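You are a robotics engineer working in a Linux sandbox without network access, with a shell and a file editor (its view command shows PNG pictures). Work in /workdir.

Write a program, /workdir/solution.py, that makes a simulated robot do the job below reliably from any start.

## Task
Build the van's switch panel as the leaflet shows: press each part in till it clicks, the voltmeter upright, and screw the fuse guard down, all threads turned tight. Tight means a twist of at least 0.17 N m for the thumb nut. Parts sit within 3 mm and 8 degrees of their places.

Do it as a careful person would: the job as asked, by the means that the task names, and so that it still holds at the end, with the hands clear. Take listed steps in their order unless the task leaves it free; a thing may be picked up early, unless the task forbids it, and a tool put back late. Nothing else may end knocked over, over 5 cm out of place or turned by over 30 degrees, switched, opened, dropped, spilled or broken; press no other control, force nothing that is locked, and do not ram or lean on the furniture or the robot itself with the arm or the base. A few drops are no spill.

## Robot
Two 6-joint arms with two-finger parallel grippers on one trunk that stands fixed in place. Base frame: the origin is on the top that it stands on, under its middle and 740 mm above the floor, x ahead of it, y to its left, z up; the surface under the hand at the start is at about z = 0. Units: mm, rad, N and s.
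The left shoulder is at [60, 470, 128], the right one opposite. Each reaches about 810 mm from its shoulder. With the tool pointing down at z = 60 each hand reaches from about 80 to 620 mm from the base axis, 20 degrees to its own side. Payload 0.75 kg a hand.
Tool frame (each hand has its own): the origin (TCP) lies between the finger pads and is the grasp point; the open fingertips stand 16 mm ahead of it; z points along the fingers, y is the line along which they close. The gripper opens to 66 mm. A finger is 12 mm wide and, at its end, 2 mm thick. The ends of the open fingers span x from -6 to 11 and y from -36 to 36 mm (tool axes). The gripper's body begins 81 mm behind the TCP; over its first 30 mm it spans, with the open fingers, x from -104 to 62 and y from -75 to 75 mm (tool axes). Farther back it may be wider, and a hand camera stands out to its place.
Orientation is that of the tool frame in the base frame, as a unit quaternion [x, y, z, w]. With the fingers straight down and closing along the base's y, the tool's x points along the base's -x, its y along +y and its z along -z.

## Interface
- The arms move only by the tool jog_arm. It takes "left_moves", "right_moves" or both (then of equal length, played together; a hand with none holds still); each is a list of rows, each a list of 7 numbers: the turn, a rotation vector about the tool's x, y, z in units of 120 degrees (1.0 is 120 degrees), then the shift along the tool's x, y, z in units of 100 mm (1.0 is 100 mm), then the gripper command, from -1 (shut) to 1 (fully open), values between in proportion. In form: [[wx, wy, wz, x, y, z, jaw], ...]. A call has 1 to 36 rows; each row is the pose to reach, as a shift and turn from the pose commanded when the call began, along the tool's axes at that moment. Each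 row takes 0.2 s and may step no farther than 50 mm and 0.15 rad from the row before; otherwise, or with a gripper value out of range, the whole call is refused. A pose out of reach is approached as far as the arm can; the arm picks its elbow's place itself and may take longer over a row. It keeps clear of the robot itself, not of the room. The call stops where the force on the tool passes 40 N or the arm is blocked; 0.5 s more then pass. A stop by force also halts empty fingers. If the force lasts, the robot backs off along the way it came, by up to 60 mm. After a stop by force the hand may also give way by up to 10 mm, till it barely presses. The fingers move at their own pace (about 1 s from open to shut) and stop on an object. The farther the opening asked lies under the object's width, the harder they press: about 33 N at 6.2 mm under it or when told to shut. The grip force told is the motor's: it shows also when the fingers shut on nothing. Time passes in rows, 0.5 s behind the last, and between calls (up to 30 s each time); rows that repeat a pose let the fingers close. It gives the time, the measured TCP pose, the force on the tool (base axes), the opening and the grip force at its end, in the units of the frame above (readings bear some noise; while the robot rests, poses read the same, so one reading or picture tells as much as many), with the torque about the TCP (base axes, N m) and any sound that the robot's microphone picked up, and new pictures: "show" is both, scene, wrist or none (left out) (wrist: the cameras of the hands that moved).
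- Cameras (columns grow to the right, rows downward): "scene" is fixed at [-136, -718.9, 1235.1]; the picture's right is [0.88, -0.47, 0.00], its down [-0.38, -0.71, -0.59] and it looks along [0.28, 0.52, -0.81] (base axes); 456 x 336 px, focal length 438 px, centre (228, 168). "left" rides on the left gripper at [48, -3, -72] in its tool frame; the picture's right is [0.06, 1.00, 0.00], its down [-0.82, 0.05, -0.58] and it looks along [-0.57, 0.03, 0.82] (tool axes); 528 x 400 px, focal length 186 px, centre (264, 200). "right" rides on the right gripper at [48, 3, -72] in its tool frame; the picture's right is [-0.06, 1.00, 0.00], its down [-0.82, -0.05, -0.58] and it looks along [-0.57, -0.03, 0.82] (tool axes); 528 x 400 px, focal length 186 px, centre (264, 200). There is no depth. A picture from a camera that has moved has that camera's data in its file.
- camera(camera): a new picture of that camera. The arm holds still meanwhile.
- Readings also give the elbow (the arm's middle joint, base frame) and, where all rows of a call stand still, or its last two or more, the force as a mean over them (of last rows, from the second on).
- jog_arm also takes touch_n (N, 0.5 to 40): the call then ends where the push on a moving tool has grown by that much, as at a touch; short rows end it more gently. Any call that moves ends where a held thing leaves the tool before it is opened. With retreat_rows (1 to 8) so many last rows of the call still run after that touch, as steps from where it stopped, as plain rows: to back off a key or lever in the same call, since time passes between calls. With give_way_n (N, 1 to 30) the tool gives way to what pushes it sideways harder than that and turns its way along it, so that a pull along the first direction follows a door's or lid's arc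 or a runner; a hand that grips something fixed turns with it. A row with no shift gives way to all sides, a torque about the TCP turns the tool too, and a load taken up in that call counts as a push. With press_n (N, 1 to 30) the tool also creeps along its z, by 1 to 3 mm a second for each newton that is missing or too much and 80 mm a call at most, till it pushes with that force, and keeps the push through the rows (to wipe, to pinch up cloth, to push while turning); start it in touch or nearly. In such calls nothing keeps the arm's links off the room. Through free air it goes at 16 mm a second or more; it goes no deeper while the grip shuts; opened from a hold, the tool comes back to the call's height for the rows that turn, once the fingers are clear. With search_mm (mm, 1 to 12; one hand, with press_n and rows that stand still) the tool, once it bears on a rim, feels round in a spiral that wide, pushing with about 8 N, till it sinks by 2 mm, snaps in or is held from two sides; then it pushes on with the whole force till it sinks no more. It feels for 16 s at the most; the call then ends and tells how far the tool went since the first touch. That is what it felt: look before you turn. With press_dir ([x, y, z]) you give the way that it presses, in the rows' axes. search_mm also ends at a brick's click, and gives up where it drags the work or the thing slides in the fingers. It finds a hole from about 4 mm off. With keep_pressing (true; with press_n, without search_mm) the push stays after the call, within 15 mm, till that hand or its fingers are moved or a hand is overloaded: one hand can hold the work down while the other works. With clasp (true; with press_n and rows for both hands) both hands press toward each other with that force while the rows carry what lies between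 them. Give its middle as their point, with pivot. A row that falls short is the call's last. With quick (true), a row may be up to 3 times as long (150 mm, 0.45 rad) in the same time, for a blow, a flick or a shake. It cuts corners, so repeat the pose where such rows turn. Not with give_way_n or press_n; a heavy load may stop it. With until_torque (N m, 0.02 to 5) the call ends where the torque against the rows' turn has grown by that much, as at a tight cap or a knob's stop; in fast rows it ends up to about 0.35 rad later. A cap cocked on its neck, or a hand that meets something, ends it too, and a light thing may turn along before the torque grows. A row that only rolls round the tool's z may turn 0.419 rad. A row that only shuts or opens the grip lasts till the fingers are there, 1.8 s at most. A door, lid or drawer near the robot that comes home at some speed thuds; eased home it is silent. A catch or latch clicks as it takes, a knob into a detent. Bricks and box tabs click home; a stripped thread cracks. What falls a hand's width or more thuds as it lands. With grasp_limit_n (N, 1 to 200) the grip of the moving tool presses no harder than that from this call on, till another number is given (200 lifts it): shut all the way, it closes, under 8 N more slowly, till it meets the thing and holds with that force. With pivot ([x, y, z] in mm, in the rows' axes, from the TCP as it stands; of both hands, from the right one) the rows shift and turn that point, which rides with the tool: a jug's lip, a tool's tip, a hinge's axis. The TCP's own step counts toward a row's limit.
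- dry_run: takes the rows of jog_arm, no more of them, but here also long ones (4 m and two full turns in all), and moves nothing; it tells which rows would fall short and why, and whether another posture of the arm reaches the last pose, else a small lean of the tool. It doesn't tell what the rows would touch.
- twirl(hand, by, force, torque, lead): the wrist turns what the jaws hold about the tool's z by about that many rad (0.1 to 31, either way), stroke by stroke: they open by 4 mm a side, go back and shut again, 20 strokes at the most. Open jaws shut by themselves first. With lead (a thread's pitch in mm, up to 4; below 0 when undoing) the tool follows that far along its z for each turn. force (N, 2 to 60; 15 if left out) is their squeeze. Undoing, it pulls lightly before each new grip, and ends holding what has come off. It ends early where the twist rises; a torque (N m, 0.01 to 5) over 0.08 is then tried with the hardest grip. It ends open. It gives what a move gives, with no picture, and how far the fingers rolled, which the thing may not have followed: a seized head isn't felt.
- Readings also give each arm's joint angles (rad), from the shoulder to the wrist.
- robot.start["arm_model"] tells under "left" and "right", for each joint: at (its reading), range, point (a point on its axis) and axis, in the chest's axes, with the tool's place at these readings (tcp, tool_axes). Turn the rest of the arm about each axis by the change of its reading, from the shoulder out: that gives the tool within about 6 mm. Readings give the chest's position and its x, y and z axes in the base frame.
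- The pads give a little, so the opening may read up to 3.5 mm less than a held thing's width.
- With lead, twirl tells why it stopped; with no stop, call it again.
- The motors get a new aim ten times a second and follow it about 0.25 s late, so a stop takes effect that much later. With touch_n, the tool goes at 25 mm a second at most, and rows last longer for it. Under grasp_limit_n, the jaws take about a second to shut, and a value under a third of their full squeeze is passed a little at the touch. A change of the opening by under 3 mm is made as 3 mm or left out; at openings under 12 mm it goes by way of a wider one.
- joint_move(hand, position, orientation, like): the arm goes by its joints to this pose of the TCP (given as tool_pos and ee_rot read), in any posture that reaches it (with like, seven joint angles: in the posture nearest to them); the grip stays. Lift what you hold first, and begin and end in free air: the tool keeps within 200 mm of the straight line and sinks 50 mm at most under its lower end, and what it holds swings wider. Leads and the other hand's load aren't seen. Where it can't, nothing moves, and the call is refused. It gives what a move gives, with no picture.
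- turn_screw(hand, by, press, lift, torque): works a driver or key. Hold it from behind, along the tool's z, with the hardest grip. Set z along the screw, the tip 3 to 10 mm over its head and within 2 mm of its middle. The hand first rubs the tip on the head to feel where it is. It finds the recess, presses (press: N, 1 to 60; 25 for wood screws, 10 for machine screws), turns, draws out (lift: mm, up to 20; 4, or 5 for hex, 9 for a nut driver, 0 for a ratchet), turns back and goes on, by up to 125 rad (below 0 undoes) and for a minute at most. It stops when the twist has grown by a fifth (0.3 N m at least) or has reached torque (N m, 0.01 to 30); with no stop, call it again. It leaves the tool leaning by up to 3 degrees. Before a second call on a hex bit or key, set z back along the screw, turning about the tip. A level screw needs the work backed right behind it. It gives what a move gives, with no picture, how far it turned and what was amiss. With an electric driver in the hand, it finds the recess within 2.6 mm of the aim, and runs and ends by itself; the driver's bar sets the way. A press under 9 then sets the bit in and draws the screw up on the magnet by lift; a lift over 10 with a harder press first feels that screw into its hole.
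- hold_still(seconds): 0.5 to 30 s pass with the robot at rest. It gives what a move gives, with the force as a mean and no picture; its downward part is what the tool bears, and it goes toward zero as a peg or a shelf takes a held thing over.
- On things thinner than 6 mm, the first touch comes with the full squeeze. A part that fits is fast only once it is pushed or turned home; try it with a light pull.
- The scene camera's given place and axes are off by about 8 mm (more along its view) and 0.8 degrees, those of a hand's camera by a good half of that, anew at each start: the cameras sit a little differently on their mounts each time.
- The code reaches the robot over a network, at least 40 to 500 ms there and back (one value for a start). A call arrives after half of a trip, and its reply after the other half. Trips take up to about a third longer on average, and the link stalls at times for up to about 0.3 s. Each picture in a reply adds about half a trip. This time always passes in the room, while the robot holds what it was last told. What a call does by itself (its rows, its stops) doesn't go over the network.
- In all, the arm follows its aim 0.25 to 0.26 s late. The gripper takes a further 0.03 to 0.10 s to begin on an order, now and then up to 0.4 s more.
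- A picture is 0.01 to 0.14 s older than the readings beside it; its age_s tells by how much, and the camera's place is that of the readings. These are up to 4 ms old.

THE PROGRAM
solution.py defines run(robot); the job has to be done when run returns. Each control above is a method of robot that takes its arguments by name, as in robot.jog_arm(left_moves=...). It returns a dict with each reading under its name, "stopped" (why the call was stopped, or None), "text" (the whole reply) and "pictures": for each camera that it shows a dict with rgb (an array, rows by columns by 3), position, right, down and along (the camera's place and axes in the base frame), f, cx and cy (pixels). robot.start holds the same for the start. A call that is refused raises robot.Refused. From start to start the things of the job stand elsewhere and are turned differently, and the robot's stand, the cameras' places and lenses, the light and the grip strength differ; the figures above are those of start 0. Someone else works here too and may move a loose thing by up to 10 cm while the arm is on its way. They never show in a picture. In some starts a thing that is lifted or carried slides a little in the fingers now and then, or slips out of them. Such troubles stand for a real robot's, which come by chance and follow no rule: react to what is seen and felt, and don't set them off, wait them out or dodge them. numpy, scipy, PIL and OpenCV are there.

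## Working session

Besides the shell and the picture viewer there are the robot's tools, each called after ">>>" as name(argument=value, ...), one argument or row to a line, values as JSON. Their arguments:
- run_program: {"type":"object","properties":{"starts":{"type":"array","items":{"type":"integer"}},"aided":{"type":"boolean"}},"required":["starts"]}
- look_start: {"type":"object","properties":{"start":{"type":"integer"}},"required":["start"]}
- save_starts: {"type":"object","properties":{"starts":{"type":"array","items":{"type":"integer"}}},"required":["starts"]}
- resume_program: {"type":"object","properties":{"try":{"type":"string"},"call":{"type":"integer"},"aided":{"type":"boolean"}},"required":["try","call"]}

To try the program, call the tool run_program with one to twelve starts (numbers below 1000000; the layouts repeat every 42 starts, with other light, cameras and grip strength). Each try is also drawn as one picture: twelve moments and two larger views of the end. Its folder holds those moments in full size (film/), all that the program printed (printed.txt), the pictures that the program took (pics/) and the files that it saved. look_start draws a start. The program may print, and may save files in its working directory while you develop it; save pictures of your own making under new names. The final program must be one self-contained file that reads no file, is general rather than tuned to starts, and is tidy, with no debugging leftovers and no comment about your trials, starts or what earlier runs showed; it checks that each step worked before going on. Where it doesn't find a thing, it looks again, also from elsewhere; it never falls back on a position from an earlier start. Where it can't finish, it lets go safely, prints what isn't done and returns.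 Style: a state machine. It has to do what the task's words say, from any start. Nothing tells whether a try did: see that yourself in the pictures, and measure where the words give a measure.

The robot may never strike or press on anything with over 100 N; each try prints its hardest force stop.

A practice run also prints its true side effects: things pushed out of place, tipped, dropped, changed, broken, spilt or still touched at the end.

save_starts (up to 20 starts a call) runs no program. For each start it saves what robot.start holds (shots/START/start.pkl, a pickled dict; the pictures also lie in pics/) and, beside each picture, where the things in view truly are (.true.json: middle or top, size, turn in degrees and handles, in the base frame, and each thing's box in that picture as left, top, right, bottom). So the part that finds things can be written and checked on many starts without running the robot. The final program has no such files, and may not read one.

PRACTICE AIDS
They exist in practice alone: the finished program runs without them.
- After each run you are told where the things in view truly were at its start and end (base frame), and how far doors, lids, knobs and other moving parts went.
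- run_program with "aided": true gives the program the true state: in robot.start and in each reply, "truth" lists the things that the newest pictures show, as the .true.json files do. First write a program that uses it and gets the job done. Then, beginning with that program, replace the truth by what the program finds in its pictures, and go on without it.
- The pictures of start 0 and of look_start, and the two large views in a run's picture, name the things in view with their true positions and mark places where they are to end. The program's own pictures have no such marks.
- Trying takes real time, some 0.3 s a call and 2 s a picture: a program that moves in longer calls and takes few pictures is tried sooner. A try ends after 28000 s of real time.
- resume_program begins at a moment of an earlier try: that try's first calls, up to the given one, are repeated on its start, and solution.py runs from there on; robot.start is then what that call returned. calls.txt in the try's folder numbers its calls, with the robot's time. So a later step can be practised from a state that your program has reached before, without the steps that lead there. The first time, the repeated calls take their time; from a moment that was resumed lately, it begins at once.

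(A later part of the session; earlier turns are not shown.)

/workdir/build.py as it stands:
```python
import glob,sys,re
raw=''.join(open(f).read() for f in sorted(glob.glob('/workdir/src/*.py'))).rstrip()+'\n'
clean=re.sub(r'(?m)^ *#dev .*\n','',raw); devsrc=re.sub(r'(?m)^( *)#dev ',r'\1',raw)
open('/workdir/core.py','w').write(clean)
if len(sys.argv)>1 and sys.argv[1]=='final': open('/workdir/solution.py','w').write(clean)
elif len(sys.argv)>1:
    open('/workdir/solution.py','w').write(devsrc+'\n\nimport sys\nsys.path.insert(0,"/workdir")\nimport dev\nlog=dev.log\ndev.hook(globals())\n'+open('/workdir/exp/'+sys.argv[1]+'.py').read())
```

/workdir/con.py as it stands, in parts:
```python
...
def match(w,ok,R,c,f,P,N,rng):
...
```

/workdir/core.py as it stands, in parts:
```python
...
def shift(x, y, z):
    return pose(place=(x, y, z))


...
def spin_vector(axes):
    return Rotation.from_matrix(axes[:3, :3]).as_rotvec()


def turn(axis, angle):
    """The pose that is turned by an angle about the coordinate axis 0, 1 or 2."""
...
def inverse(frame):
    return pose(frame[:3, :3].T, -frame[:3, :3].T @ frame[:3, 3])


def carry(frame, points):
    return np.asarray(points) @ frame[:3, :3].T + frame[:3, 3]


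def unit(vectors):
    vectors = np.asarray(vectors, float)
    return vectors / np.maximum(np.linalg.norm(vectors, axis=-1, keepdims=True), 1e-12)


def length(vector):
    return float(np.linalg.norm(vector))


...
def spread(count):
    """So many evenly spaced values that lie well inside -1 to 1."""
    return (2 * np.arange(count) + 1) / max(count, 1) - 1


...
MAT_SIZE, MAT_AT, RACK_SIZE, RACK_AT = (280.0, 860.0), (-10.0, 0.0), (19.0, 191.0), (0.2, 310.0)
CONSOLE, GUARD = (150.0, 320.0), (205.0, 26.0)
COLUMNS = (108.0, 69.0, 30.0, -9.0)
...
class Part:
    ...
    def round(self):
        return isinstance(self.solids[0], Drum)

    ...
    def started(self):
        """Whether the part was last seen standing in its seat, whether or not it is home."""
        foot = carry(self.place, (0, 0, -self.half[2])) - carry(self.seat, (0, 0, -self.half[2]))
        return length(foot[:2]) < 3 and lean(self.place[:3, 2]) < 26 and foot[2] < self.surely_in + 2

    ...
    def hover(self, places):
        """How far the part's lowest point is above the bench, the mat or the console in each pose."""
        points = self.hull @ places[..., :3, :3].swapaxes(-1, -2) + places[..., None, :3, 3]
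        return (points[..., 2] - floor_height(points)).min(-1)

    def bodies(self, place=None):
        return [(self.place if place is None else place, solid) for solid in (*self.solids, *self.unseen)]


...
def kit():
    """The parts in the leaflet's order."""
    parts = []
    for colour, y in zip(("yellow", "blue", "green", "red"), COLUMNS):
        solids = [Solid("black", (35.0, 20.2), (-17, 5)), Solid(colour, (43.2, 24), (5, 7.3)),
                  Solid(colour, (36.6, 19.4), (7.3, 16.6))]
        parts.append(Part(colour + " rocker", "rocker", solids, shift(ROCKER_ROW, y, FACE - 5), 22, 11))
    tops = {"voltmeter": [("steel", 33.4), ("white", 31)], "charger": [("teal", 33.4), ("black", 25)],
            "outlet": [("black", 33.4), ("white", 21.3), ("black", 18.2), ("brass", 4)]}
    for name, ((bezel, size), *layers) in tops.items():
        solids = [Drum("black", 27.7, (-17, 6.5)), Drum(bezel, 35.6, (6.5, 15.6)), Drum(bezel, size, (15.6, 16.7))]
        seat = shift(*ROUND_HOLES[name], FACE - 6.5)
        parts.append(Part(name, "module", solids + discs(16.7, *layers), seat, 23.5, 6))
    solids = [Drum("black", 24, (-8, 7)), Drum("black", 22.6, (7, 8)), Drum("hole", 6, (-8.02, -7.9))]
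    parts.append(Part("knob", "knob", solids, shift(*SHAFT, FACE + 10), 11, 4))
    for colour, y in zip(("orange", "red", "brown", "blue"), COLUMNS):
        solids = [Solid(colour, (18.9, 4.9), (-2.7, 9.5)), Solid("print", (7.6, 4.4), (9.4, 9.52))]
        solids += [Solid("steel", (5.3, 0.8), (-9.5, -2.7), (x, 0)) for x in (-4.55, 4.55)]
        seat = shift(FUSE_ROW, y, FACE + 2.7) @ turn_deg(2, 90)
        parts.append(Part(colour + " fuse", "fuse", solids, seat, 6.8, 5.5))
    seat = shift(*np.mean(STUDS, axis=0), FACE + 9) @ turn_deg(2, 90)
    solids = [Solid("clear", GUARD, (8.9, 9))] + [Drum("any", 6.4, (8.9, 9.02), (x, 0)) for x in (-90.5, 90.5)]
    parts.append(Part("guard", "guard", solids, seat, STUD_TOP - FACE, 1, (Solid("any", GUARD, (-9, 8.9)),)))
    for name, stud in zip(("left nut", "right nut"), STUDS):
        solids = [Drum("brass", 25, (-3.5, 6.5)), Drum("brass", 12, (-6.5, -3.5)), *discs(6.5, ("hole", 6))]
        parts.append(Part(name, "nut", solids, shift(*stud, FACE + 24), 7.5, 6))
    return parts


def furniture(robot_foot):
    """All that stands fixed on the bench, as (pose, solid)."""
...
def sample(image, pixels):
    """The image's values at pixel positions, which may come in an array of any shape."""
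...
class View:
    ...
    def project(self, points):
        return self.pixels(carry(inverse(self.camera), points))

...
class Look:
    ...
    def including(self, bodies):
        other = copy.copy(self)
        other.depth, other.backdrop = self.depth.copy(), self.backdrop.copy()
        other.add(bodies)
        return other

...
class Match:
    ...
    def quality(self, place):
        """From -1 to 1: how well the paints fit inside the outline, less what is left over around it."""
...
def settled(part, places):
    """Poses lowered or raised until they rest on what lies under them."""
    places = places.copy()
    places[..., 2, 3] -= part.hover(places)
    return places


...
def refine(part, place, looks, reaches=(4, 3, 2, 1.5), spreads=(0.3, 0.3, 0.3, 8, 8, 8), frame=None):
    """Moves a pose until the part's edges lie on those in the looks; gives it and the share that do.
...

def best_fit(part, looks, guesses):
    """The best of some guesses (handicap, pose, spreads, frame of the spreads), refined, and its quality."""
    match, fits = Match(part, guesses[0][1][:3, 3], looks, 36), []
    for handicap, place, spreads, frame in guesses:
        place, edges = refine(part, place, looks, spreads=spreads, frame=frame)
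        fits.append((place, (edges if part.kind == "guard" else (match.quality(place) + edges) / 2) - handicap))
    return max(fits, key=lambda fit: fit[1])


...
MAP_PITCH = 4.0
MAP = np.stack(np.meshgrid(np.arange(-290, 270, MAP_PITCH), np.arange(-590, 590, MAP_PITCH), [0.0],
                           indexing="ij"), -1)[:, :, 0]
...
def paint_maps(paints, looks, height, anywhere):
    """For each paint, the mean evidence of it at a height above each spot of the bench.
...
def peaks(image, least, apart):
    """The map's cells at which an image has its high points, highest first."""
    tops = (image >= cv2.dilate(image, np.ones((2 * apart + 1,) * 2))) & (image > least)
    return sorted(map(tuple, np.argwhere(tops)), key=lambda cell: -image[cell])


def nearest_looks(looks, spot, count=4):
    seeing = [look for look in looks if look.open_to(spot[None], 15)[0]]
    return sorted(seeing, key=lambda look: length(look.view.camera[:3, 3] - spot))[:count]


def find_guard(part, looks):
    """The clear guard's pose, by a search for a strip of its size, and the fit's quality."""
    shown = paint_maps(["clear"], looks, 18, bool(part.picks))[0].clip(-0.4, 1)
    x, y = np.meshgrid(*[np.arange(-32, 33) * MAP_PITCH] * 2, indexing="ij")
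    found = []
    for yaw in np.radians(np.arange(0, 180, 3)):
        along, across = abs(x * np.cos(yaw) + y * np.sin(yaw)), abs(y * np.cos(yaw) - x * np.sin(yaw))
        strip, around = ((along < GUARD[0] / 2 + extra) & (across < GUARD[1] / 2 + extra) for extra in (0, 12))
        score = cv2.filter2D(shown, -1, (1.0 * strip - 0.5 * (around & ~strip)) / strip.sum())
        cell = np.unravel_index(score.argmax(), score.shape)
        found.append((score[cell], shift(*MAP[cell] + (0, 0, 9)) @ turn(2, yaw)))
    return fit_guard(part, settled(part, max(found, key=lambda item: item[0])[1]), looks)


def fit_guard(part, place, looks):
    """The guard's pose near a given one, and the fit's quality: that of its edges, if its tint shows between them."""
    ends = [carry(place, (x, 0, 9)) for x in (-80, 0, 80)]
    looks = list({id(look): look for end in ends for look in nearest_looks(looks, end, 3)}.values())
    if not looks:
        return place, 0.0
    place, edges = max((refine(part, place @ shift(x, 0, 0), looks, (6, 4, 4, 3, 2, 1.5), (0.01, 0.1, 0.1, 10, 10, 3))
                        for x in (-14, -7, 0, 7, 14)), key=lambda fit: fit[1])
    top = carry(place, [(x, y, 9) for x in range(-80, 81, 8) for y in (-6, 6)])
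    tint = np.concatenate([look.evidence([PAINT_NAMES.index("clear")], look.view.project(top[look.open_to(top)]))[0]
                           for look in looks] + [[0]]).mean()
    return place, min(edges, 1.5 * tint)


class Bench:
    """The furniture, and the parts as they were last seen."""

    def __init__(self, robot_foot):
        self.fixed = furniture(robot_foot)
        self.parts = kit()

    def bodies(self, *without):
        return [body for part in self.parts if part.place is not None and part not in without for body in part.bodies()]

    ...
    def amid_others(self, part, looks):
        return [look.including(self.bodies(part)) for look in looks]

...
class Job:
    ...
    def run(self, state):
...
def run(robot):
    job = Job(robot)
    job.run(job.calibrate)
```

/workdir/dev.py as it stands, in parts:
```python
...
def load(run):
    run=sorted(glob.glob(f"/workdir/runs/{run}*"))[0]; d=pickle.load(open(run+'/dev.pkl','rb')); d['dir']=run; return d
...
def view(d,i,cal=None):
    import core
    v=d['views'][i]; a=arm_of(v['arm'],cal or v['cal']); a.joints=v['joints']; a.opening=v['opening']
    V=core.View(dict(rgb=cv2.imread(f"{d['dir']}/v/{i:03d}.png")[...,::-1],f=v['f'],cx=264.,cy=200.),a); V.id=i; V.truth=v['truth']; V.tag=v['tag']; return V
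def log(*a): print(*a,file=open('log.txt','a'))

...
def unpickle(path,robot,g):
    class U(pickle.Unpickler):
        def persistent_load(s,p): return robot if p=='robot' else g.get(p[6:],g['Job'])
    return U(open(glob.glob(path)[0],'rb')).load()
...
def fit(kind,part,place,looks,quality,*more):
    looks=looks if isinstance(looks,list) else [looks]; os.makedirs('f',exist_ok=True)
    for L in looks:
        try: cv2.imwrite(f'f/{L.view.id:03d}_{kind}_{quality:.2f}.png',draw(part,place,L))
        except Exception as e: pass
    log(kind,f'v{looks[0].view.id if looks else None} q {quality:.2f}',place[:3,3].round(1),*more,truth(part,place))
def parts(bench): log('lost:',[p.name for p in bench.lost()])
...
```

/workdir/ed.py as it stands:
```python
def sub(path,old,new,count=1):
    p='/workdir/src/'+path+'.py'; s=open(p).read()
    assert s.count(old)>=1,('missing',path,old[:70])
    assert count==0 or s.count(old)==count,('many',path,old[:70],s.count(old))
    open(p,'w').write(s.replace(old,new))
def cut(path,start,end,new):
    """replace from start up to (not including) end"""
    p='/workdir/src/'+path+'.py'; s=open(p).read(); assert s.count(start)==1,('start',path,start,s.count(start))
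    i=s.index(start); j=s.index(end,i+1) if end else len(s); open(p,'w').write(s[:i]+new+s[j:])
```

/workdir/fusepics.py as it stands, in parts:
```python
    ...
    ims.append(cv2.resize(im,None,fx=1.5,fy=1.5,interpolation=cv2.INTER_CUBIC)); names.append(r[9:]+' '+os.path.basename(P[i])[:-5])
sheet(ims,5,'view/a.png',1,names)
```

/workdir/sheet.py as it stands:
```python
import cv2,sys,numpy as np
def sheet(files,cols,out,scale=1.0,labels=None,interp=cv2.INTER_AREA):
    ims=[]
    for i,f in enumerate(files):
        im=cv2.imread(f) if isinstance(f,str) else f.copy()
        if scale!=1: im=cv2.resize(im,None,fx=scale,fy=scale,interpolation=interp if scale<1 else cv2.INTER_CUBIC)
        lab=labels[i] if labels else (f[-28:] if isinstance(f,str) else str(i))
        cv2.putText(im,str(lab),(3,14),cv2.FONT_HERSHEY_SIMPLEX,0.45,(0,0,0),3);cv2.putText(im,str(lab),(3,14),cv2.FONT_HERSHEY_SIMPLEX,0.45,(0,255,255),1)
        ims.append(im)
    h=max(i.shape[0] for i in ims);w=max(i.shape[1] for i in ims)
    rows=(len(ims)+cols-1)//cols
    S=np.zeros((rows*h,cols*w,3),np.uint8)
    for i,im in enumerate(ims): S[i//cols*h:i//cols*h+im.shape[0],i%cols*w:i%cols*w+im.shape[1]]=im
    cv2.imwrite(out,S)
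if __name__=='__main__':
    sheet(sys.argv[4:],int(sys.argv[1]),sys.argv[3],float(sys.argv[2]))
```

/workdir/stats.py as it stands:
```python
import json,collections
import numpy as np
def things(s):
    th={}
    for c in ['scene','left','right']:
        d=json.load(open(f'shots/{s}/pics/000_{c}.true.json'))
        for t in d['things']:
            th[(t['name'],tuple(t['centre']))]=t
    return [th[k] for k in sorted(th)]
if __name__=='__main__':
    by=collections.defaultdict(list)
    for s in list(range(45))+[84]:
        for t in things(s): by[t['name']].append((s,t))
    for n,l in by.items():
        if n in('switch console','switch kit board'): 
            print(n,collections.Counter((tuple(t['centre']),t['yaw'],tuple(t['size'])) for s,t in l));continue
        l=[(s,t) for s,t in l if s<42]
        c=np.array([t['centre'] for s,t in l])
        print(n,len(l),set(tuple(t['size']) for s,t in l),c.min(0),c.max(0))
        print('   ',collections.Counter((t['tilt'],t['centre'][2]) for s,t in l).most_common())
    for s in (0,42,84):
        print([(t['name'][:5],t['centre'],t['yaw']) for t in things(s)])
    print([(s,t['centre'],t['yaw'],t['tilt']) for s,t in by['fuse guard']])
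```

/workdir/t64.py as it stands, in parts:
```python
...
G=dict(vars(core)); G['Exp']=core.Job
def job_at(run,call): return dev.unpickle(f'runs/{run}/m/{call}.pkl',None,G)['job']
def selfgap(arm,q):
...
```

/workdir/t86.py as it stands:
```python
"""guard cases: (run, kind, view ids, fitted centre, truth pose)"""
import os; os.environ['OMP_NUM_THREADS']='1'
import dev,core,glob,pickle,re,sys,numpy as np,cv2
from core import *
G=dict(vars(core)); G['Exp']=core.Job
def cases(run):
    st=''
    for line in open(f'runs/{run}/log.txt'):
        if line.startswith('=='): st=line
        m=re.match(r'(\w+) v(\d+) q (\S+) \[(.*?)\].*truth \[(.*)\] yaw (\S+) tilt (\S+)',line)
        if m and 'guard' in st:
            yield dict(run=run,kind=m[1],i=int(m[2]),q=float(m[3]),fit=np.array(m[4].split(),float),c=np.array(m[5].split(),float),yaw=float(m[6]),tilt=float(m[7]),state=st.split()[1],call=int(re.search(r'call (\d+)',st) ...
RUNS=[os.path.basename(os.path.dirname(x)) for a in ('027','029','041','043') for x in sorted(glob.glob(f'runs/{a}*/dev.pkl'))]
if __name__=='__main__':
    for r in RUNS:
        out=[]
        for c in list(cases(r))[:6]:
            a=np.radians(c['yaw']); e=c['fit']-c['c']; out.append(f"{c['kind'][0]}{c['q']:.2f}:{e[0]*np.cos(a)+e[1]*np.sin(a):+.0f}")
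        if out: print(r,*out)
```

```bash
cd /workdir && python3 - <<'EOF'
from ed import *
sub('b_kit','CONSOLE, GUARD = (150.0, 320.0), (205.0, 26.0)','CONSOLE, GUARD, GUARD_HOLES = (150.0, 320.0), (205.0, 26.0), (-90.5, 90.5)')
sub('b_kit','for x in (-90.5, 90.5)]','for x in GUARD_HOLES]')
sub('b_kit','foot[2] < self.surely_in + 2','foot[2] < max(self.surely_in + 2, self.entry - 4)')
sub('e_find','''def best_fit(part, looks, guesses):''','''def guard_marks():
    """Points on the rims of the guard's holes and on its ends, and the way across the edge at each."""
    ring = np.array([(np.cos(angle), np.sin(angle), 0) for angle in np.pi * spread(20)])
    marks = [[(x, 0, 9) + 3.2 * outward, outward] for x in GUARD_HOLES for outward in ring]
    marks += [[(end * GUARD[0] / 2, y, 9), (1, 0, 0)] for end in (-1, 1) for y in 11 * spread(10)]
    return np.transpose(marks, (1, 0, 2))


GUARD_MARKS = guard_marks()


def slide_guard(place, looks, reach):
    """The guard's pose slid along its length to where its holes and ends show best, and from -1 to 1 how well."""
    slides = np.arange(-reach, reach + 0.1, 0.5)
    points = carry(place, GUARD_MARKS[0] + slides[:, None, None] * (1, 0, 0))
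    total, count = -0.1 * abs(slides), np.full(len(slides), 10.0)
    for look in looks:
        pixels = look.view.project(points)
        across = unit(look.view.project(points + 0.1 * GUARD_MARKS[1] @ place[:3, :3].T) - pixels)
        before, after = (np.sqrt(sample(look.view.rgb, pixels + side * across).clip(0)) for side in (-1.2, 1.2))
        seen = np.minimum(*(sample(look.view.free, pixels + side * across) for side in (-2, 2))) > 0.99
        total += (seen * (np.minimum(np.linalg.norm(after - before, axis=-1) / 0.4, 2) - 1)).sum(1)
        count += seen.sum(1)
    best = total.argmax()
    return place @ shift(slides[best], 0, 0), total[best] / count[best]


def best_fit(part, looks, guesses):''')
cut('e_survey','def find_guard(part, looks):','class Bench:','''def find_guard(part, looks):
    """The clear guard's pose, by a search for strips of its size and tint, and the fit's quality."""
    shown = paint_maps(["clear"], looks, 18, bool(part.picks))[0].clip(-0.4, 1)
    x, y = np.meshgrid(*[np.arange(-32, 33) * MAP_PITCH] * 2, indexing="ij")
    yaws, scores = np.radians(np.arange(0, 180, 3)), []
    for yaw in yaws:
        along, across = abs(x * np.cos(yaw) + y * np.sin(yaw)), abs(y * np.cos(yaw) - x * np.sin(yaw))
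        strip, around = ((along < GUARD[0] / 2 + extra) & (across < GUARD[1] / 2 + extra) for extra in (0, 12))
        scores.append(cv2.filter2D(shown, -1, (1.0 * strip - 0.5 * (around & ~strip)) / strip.sum()))
    scores, yaws = np.max(scores, axis=0), yaws[np.argmax(scores, axis=0)]
    places = [shift(*MAP[cell] + (0, 0, 9)) @ turn(2, yaws[cell]) for cell in peaks(scores, -1, 8)[:4]]
    return max((fit_guard(part, settled(part, place), looks) for place in places), key=lambda fit: fit[1])


def fit_guard(part, place, looks):
    """The guard's pose near a given one, and the fit's quality: that of its edges, its holes and its footing."""
    ends = [carry(place, (x, 0, 9)) for x in (-80, 0, 80)]
    looks = list({id(look): look for end in ends for look in nearest_looks(looks, end, 3)}.values())
    if not looks:
        return place, 0.0
    for reach, reaches in ((45, (6, 4, 4, 3)), (10, (3, 2, 1.5))):
        place, edges = refine(part, place, looks, reaches, (0.01, 0.1, 0.1, 2, 10, 3))
        place, holes = slide_guard(place, looks, reach)
    footing = 0.03 * max(abs(part.hover(place)) - 3, 0) * (not replace(part, place=place).started)
    #dev dev.STATE['guard'] = (round(edges, 2), round(holes, 2), round(footing, 2))
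    return place, min(edges + 0.2, holes) - footing


''')
EOF
python3 build.py full >/dev/null; cat t60.py; grep -n "guard" runs/043_start115/log.txt | grep -n "put_down\|close" | head; grep -n -A14 "== put_down" runs/043_start115/log.txt | cut -c1-150 | head -40
```

```text
"""survey test on runs: t60.py run_start ..."""
import os; os.environ['OMP_NUM_THREADS']='1'
from core import *
import dev,time,sys,glob,pickle
from stats import things
def cy_of(s,d):
    for T in [things(s%42)]+[v['truth'] or [] for v in d['views']]:
        c=[t['centre'][1] for t in T if t['name'] in('switch console','switch kit board')]
        if c: return c[0]
def setup(r):
    d=pickle.load(open(f'runs/{r}/dev.pkl','rb')); d['dir']=f'runs/{r}'; s=int(r.split('start')[1]); O=np.array([340,cy_of(s,d),0])
    vs=[v for v in d['views'] if v['tag']==' survey']; B=Bench(np.mean([[v for v in vs if v['arm']==a][0]['cal'][2] for a in('left','right')],axis=0))
    T={}
    for v in vs[::-1]:
        for t in v['truth']:
            if t['name'] in dev.NAMES.values() and not any(k[0]==t['name'] and length(np.subtract(k[1],t['centre']))<8 for k in T): T[(t['name'],tuple(t['centre']))]=t
    return d,O,B,vs,T
def test(r):
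    d,O,B,vs,T=setup(r); t0=time.time()
    looks=B.looks([dev.view(d,v['id']) for v in vs])
    log=[]; c0=B.candidates
    def cand(p,l): f=c0(p,l); log.extend(f); return f
    B.candidates=cand; B.discover(looks,GOOD_FIT)
    s=f'{r} {time.time()-t0:.0f}s '; used=set(); low=[]
    for p in B.parts:
        nm=dev.NAMES.get(p.kind,dev.NAMES.get(p.name)); ks=[k for k in T if k[0]==nm]
        if p.place is None: s+=f'\n   LOST {p.name} '+str([((k[1]-O).tolist(),T[k]['tilt'],round(max([f[0] for f in log if f[1] is p and length(f[2][:3,3]-k[1]+O)<15],default=-9),2)) for k in ks if not any(o.place is not None and length(o.place[:3,3]-k[1]+O)<12 for o in B.parts)]); continue
        k=min(ks,key=lambda k:length(k[1]-O-p.place[:3,3]),default=None)
        e=p.place[:3,3]-(k[1]-O) if k else np.ones(3)*999; q=[f[0] for f in log if f[2] is p.place] or [fit_guard(p,p.place,looks)[1]]; riv=[f[0] for f in log if f[1] is p and not any(length(f[2][:3,3]-kk[1]+O)<25 for kk in T)]
        if length(e)>7 or abs(lean(p.place[:3,2])-T[k]['tilt'])>14 or k in used: s+=f"\n   OFF {p.name} at {p.place[:3,3].round()} by {e.round()} {lean(p.place[:3,2]):.0f} {T[k]['tilt'] if k else None} q{q[0]:.2f}"
        elif q[0]<0.42 or max(riv,default=0)>q[0]-0.15: low.append(f"{p.name} {q[0]:.2f}"+(f"({max(riv):.2f})" if riv else ''))
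        used.add(k)
        if p.kind=='guard': L=nearest_looks(looks,p.place[:3,3],3); top=carry(p.place,[(x,y,9) for x in range(-80,81,8) for y in(-6,6)]); low.append('tint %.2f'%np.mean([l.evidence([PAINT_NAMES.index('clear')],l.view.project(top)).mean() for l in L]))
    return s.replace('s ','s '+', '.join(low),1)
if __name__=='__main__':
    from multiprocessing import Pool
    R=[os.path.basename(os.path.dirname(x)) for a in sys.argv[1:] for x in sorted(glob.glob(f'runs/{a}/dev.pkl'))]
    with Pool(2) as P:
        for s in P.imap(test,R): print(s,flush=True)
19:124:== put_down [guard] call 182 t 474.1 cpu 57 view 72
124:== put_down [guard] call 182 t 474.1 cpu 57 view 72
125-hand v72 q 0.16 [-196.4   40.8   35. ] [ 0.    0.   -0.    0.07  0.68  0.03] 25.1 truth [-197.   41.   35.] yaw -90.0 tilt 3
126-put [-1.94  3.22  7.83] [-1.6 -1.2  9.8]
127-== choose [guard] call 189 t 486.3 cpu 57 view 73
128-== locate [guard] call 189 t 486.3 cpu 57 view 73
129-close v73 q -0.07 [-200.5   63.1    4.1] [-3.37 20.69 -4.88] 6 truth [-207.   40.   13.] yaw -87.0 tilt 90
130-SETBACK it is not where it was seen
131-== recover [guard] call 196 t 524.4 cpu 59 view 76
132-== choose [guard] call 200 t 530.8 cpu 59 view 76
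133-== survey [guard] call 200 t 530.8 cpu 59 view 76
134-lost: ['guard']
135-== choose [guard] call 224 t 631.2 cpu 62 view 96
136-== survey [guard] call 224 t 631.2 cpu 62 view 96
137-found guard 0.13 [ 131.97 -120.64   24.72] 3
138-lost: []
```

```bash
cd /workdir && cat > t88.py <<'EOF'
"""guard: refit at locate, find at survey"""
from t86 import *
from stats import things
def states(run):
    out=[]
    for line in open(f'runs/{run}/log.txt'):
        m=re.match(r'== (\w+) \[(.*)\] call (\d+) .*view (\d+)',line)
        if m: out.append((m[1],m[2],int(m[3]),int(m[4])))
    return out
def bench_at(run,call):
    job=dev.unpickle(f"runs/{run}/m/{call}.pkl",None,G)['job']; B=job.bench; B.fixed=furniture(np.mean([a.base for a in job.arms],axis=0))
    for p,f in zip(B.parts,kit()):
        for k,v in vars(f).items():
            if k not in vars(p) or k in('solids','unseen'): setattr(p,k,v)
    return B,B.parts[12]
def tr(views,s):
    cy=[t['centre'][1] for t in things(s%42) if t['name']=='switch console'][0]
    for V in views[::-1]:
        for t in V.truth or []:
            if t['name']=='fuse guard': return t['centre']-np.array([340,cy,0]),t['tilt']
    return np.zeros(3),None
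def test(run):
    d=dev.load(run); S=states(run); out=[]; s=int(run.split('start')[1]); n=0
    for (st,part,call,v0),(_,_,call1,v1) in zip(S,S[1:]):
        if n>9: break
        try:
            if st=='survey' and part in('','guard') and v1>v0:
                B,g=bench_at(run,call1); g.place=None; views=[dev.view(d,i) for i in range(v0,v1)]
                looks=[l.including(B.bodies()) for l in B.looks(views)]
                al=[]; f0=core.fit_guard
                def f(*a): r=f0(*a); al.append((r,dev.STATE.get('guard'))); return r
                core.fit_guard=f; place,q=find_guard(g,looks); core.fit_guard=f0; c,t=tr(views,s); n+=1
                out.append(f"S{v0} z{c[2]:.0f}/{t} "+' '.join(f"{'T' if length(r[0][:3,3]-c)<9 else 'f'}{r[1]:.2f}"+(str(tuple(map(float,b))) if r[1]>.2 or length(r[0][:3,3]-c)<9 else '') for r,b in al))
            elif st=='locate' and part=='guard' and v1>=v0+2:
                B,g=bench_at(run,call); views=[dev.view(d,i) for i in range(v0,v1)]; c,t=tr(views,s); e0=length(g.place[:3,3]-c)
                place,q=fit_guard(g,g.place,B.amid_others(g,B.looks(views))); n+=1
                out.append(f"L{v0} z{c[2]:.0f}/{t} e{e0:.0f}>{length(place[:3,3]-c):.0f} q{q:.2f}{tuple(map(float,dev.STATE['guard']))}")
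        except Exception as e: out.append(f'{st}{v0} ERR {e!r}'[:80])
    return run+' '+' | '.join(out).replace(', ',',')
if __name__=='__main__':
    from multiprocessing import Pool
    core.dev=dev
    with Pool(2) as P:
        for s in P.imap(test,[r for r in RUNS if r[:3] in sys.argv[1:]]): print(s,flush=True)
EOF
grep -c "dev.STATE" core.py; cat build.py; time python3 t88.py 041 043
```

```text
0
import glob,sys,re
raw=''.join(open(f).read() for f in sorted(glob.glob('/workdir/src/*.py'))).rstrip()+'\n'
clean=re.sub(r'(?m)^ *#dev .*\n','',raw); devsrc=re.sub(r'(?m)^( *)#dev ',r'\1',raw)
open('/workdir/core.py','w').write(clean)
if len(sys.argv)>1 and sys.argv[1]=='final': open('/workdir/solution.py','w').write(clean)
elif len(sys.argv)>1:
    open('/workdir/solution.py','w').write(devsrc+'\n\nimport sys\nsys.path.insert(0,"/workdir")\nimport dev\nlog=dev.log\ndev.hook(globals())\n'+open('/workdir/exp/'+sys.argv[1]+'.py').read())
041_start102 survey20 ERR TypeError("'NoneType' object is not iterable") | locate181 ERR KeyError('guard')
041_start106 survey20 ERR TypeError("'NoneType' object is not iterable") | locate163 ERR KeyError('guard')
041_start107 survey20 ERR TypeError("'NoneType' object is not iterable") | locate167 ERR KeyError('guard')
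041_start85 survey20 ERR TypeError("'NoneType' object is not iterable")
041_start93 survey20 ERR TypeError("'NoneType' object is not iterable") | locate150 ERR KeyError('guard')
041_start95 survey20 ERR TypeError("'NoneType' object is not iterable") | locate187 ERR KeyError('guard')
041_start96 survey20 ERR TypeError("'NoneType' object is not iterable")
041_start97 survey20 ERR TypeError("'NoneType' object is not iterable") | locate151 ERR KeyError('guard')
041_start98 survey20 ERR TypeError("'NoneType' object is not iterable") | locate180 ERR KeyError('guard')
041_start99 survey20 ERR IndexError('list index out of range') | locate151 ERR IndexError('list index out of range')
043_start108 survey20 ERR TypeError("'NoneType' object is not iterable") | locate40 ERR KeyError('guard') | locate70 ERR KeyError('guard') | locate121 ERR KeyError('guard') | locate148 ERR KeyError('guard') | locate158 ERR KeyError('guard')
043_start109 survey19 ERR TypeError("'NoneType' object is not iterable") | locate39 ERR KeyError('guard') | locate89 ERR KeyError('guard') | locate125 ERR KeyError('guard') | locate146 ERR KeyError('guard')
043_start115 survey20 ERR TypeError("'NoneType' object is not iterable") | locate40 ERR KeyError('guard') | locate73 ERR KeyError('guard') | S76 z13/90 f-0.76 f-0.29 f-0.48 f-0.06 | S96 z13/90 f0.09 f-0.41 f-0.14 f0.19 | locate105 ERR KeyError('guard') | survey108 ERR TypeError("'NoneType' object is not iterable") | locate117 ERR KeyError('guard') | survey120 ERR TypeError("'NoneType' object is not iterable") | locate140 ERR KeyError('guard')
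043_start118 survey20 ERR TypeError("'NoneType' object is not iterable") | locate40 ERR KeyError('guard') | locate44 ERR KeyError('guard') | locate47 ERR KeyError('guard') | locate101 ERR KeyError('guard') | locate125 ERR KeyError('guard') | locate162 ERR KeyError('guard')
043_start120 survey20 ERR TypeError("'NoneType' object is not iterable") | locate40 ERR KeyError('guard') | locate55 ERR KeyError('guard') | locate58 ERR KeyError('guard') | S61 z9/0 f-0.24 f-0.86 f-1.15 f-0.71 | S81 z9/0 f-0.47 f-1.16 f-0.14 f-1.12 | locate101 ERR KeyError('guard') | locate105 ERR KeyError('guard') | locate109 ERR KeyError('guard') | locate113 ERR KeyError('guard')
043_start123 survey28 ERR TypeError("'NoneType' object is not iterable") | locate47 ERR KeyError('guard')
043_start46 survey20 ERR TypeError("'NoneType' object is not iterable") | locate40 ERR KeyError('guard') | locate61 ERR KeyError('guard') | locate109 ERR KeyError('guard') | survey112 ERR TypeError("'NoneType' object is not iterable") | locate122 ERR KeyError('guard') | locate151 ERR KeyError('guard') | locate175 ERR KeyError('guard') | locate190 ERR KeyError('guard')
043_start93 survey20 ERR TypeError("'NoneType' object is not iterable") | locate40 ERR KeyError('guard') | locate110 ERR KeyError('guard') | locate113 ERR KeyError('guard') | S116 z9/0 f-0.11 f-0.98 f0.20 f-1.28 | survey136 ERR TypeError("'NoneType' object is not iterable") | locate146 ERR KeyError('guard') | locate150 ERR KeyError('guard') | locate154 ERR KeyError('guard') | locate157 ERR KeyError('guard')
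real	0m31.081s
user	0m56.734s
sys	0m2.380s
```

```bash
cd /workdir && cat >> build.py <<'EOF'
open('/workdir/cored.py','w').write(devsrc+'\nimport dev\nlog=lambda *a: None\n')
EOF
python3 build.py full; sed -i 's/^from stats import things/from stats import things\nimport cored as core\nfrom cored import *\nG=dict(vars(core)); G["Exp"]=core.Job/; s/if t\[.name.\]==.switch console.\]\[0\]/if t["name"] in("switch console","switch kit board")][0]/' t88.py; sed -i 's/for t in things(s%42) if/for t in things(s%42)+[x for V in views for x in V.truth or []] if/' t88.py; time python3 t88.py 041 043
```

```text
041_start102 S20 z18/0 T0.64(0.44,0.88,0.0) f0.31(0.12,0.31,0.0) f0.08 f0.00 | L181 z18/0 e2>2 q0.61(0.41,0.75,0.0)
041_start106 S20 z18/5 T0.57(0.37,0.58,0.0) f0.14 f-0.01 f0.21(0.2,0.6,0.19) | L163 z18/5 e5>4 q0.65(0.45,0.74,0.0)
041_start107 S20 z18/0 T0.76(0.56,0.92,0.0) f0.12 f0.16 f0.39(0.32,0.39,0.0) | L167 z18/0 e1>1 q0.87(0.67,0.92,0.0)
041_start85 S20 z18/0 T0.84(0.65,0.84,0.0) f-0.17 f0.04 f0.17
041_start93 S20 z18/0 T0.77(0.57,0.83,0.0) f-0.09 f-0.22 f-0.21 | L150 z18/0 e1>2 q0.80(0.62,0.8,0.0)
041_start95 S20 z18/0 T0.86(0.66,0.95,0.0) f0.08 f0.16 f-0.04 | L187 z18/0 e1>1 q0.89(0.69,0.91,0.0)
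041_start96 S20 z17/5 T0.62(0.42,0.76,0.0) f0.03 f0.04 f-0.13
041_start97 S20 z18/0 T0.84(0.64,0.97,0.0) f0.01 f-0.15 f0.18 | L151 z18/0 e1>1 q0.92(0.76,0.92,0.0)
041_start98 S20 z18/0 T0.96(0.78,0.96,0.0) f-0.20 f-0.21 f0.31(0.34,0.31,0.0) | L180 z18/0 e0>1 q0.90(0.83,0.9,0.0)
041_start99 S20 z18/0 T0.80(0.6,0.95,0.0) f-0.09 f0.09 f-0.24 | L151 z18/0 e2>2 q0.88(0.68,0.91,0.0)
043_start108 S20 z18/0 T0.88(0.68,0.88,0.0) f0.15 f0.08 f0.10 | L40 z18/0 e1>1 q0.72(0.69,0.72,0.0) | L70 z18/0 e2>1 q0.92(0.72,0.93,0.0) | L121 z18/0 e1>1 q0.90(0.7,0.92,0.0) | L148 z18/0 e0>1 q0.88(0.68,0.93,0.0) | L158 z62/0 e1>1 q0.56(0.36,0.82,0.0)
043_start109 S19 z18/0 T0.90(0.7,0.96,0.0) f0.07 f0.25(0.14,0.25,0.0) f-0.14 | L39 z18/0 e1>1 q0.85(0.76,0.85,0.0) | L89 z9/0 e11>1 q0.60(0.4,0.65,0.0) | L125 z9/0 e4>1 q0.67(0.47,0.69,0.0) | L146 z9/0 e2>2 q0.61(0.5,0.61,0.0)
043_start115 S20 z17/5 T0.31(0.33,0.42,0.11) f-0.69 f-0.58 f-0.25 | L40 z17/5 e3>2 q0.68(0.48,0.8,0.0) | L73 z13/90 e11>26 q-0.43(0.26,-0.02,0.41) | S76 z13/90 f-0.76 f-0.29 f-0.48 f-0.06 | S96 z13/90 f0.09 f-0.41 f-0.14 f0.19 | L105 z13/90 e375>394 q-0.50(0.08,-0.11,0.39) | S108 z13/90 f-0.15 f0.28(0.36,0.28,0.0) f0.02 f-0.64 | L117 z13/90 e391>414 q-0.60(0.15,-0.4,0.19) | S120 z13/90 f-0.77 f-0.78 f-0.30 T-0.30(0.26,-0.22,0.08) | L140 z13/90 e622>602 q-1.20(0.31,-0.73,0.47)
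043_start118 S20 z18/0 T0.92(0.72,0.96,0.0) f-0.18 f-0.20 f-0.35 | L40 z18/0 e1>1 q0.92(0.79,0.92,0.0) | L44 z18/0 e31>68 q-0.10(0.03,-0.1,0.0) | L47 z18/0 e1>1 q0.82(0.74,0.82,0.0) | L101 z18/0 e4>1 q0.92(0.75,0.92,0.0) | L125 z18/0 e0>0 q0.93(0.79,0.93,0.0) | L162 z62/0 e2>1 q0.71(0.51,0.84,0.0)
043_start120 S20 z17/8 T0.58(0.38,0.79,0.0) f-0.03 f-0.24 f-0.04 | L40 z17/8 e2>3 q0.26(0.39,0.31,0.05) | L55 z9/0 e0>2 q0.44(0.24,0.59,0.0) | L58 z9/0 e383>341 q-0.32(0.01,-0.32,0.0) | S61 z9/0 f-0.24 f-0.86 f-1.15 f-0.71 | S81 z9/0 f-0.47 f-1.16 f-0.14 f-1.12 | L101 z9/0 e662>676 q-0.77(0.39,-0.33,0.44) | L105 z9/0 e667>676 q-0.75(0.36,-0.32,0.43) | L109 z9/0 e667>668 q-0.83(0.36,-0.41,0.43) | L113 z9/0 e667>668 q-0.83(0.43,-0.39,0.44)
043_start123 S28 z18/0 T0.68(0.48,0.82,0.0) f0.14 f-0.28 f-0.47 | L47 z18/0 e2>2 q0.80(0.6,0.87,0.0)
043_start46 S20 z18/0 T0.76(0.56,0.97,0.0) f-0.29 f-0.20 f0.02 | L40 z18/0 e1>1 q0.89(0.69,0.92,0.0) | L61 z9/0 e2>1 q0.58(0.38,0.8,0.0) | L109 z9/0 e1>1 q0.51(0.31,0.83,0.0) | S112 z9/0 T0.56(0.36,0.88,0.0) f0.02 f-0.49 f0.10 | L122 z9/0 e2>1 q0.50(0.3,0.7,0.0) | L151 z9/0 e5>5 q-0.28(0.26,-0.1,0.19) | L175 z9/0 e2>1 q0.54(0.34,0.79,0.0) | L190 z9/0 e3>1 q0.51(0.31,0.87,0.0)
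043_start93 S20 z18/0 T0.75(0.55,0.85,0.0) f-0.01 f-0.18 f0.00 | L40 z18/0 e1>1 q0.82(0.63,0.82,0.0) | L110 z9/0 e4>1 q0.51(0.31,0.84,0.0) | L113 z9/0 e186>191 q-0.27(0.13,-0.27,0.0) | S116 z9/0 f-0.11 f-0.98 f0.20 f-1.28 | S136 z9/0 f-0.71 f-1.19 f0.27(0.11,0.27,0.0) f0.20 | L146 z9/0 e657>679 q-0.72(0.36,-0.29,0.43) | L150 z9/0 e669>679 q-0.70(0.3,-0.27,0.43) | L154 z9/0 e660>678 q-0.84(0.36,-0.41,0.43) | L157 z9/0 e669>678 q-0.69(0.39,-0.27,0.42)
real	0m31.862s
user	0m57.969s
sys	0m1.898s
```

```bash
cd /workdir && cat > t89.py <<'EOF'
from t88 import *
from sheet import sheet
ims=[];lab=[]
for run,v in [a.split(':') for a in sys.argv[1:]]:
    d=dev.load(run); S=states(run)
    (st,part,call,v0),(_,_,call1,v1)=[x for x in zip(S,S[1:]) if x[0][3]==int(v) and x[1][3]>int(v)][0]
    B,g=bench_at(run,call); views=[dev.view(d,i) for i in range(v0,v1)]; looks=B.amid_others(g,B.looks(views))
    place,q=fit_guard(g,g.place,looks); print(run,v,q,dev.STATE['guard'],place[:3,3],np.degrees(spin_vector(place)),g.hover(place),tr(views,int(run.split('start')[1])),g.place[:3,3])
    for L in looks[:3]:
        im=L.rgb.clip(0,255).astype(np.uint8)[...,::-1].copy()
        pts=np.vstack([s.edges(carry(inverse(place),L.view.camera[:3,3]),6 if i==0 else 2.5)[0] for i,s in enumerate(g.solids)])
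        for p in L.view.project(carry(place,pts)): cv2.circle(im,tuple(np.round((p-.5)*16).astype(int).clip(-1e6,1e6).astype(int)),10,(0,0,255),-1,cv2.LINE_AA,4)
        ims.append(im[:300]); lab.append(f'{run} {L.view.id}')
sheet(ims,3,'view/a.png',1,lab)
EOF
python3 t89.py 043_start120:40 043_start46:151 043_start120:55
```

```text
043_start120 40 0.2602470285888714 (np.float64(0.39), np.float64(0.31), np.float64(0.05)) [ 141.45 -329.03   14.12] [  7.57   0.77 114.37] -4.673671183525897 (array([ 140., -329.,   17.]), 8) [ 141.48 -328.73   15.84]
043_start46 151 -0.2829718578268564 (np.float64(0.26), np.float64(-0.1), np.float64(0.19)) [-197.6    37.35    6.32] [-3.34  2.3  88.28] -9.250833712396602 (array([-197.,   33.,    9.]), 0) [-195.12   37.92    9.  ]
043_start120 55 0.44348407402266793 (np.float64(0.24), np.float64(0.59), 0.0) [-195.47 -120.51   10.5 ] [ 0.2  -0.18 90.11] 1.0590095927726058 (array([-195., -121.,    9.]), 0) [-195.25 -121.35    9.  ]
```

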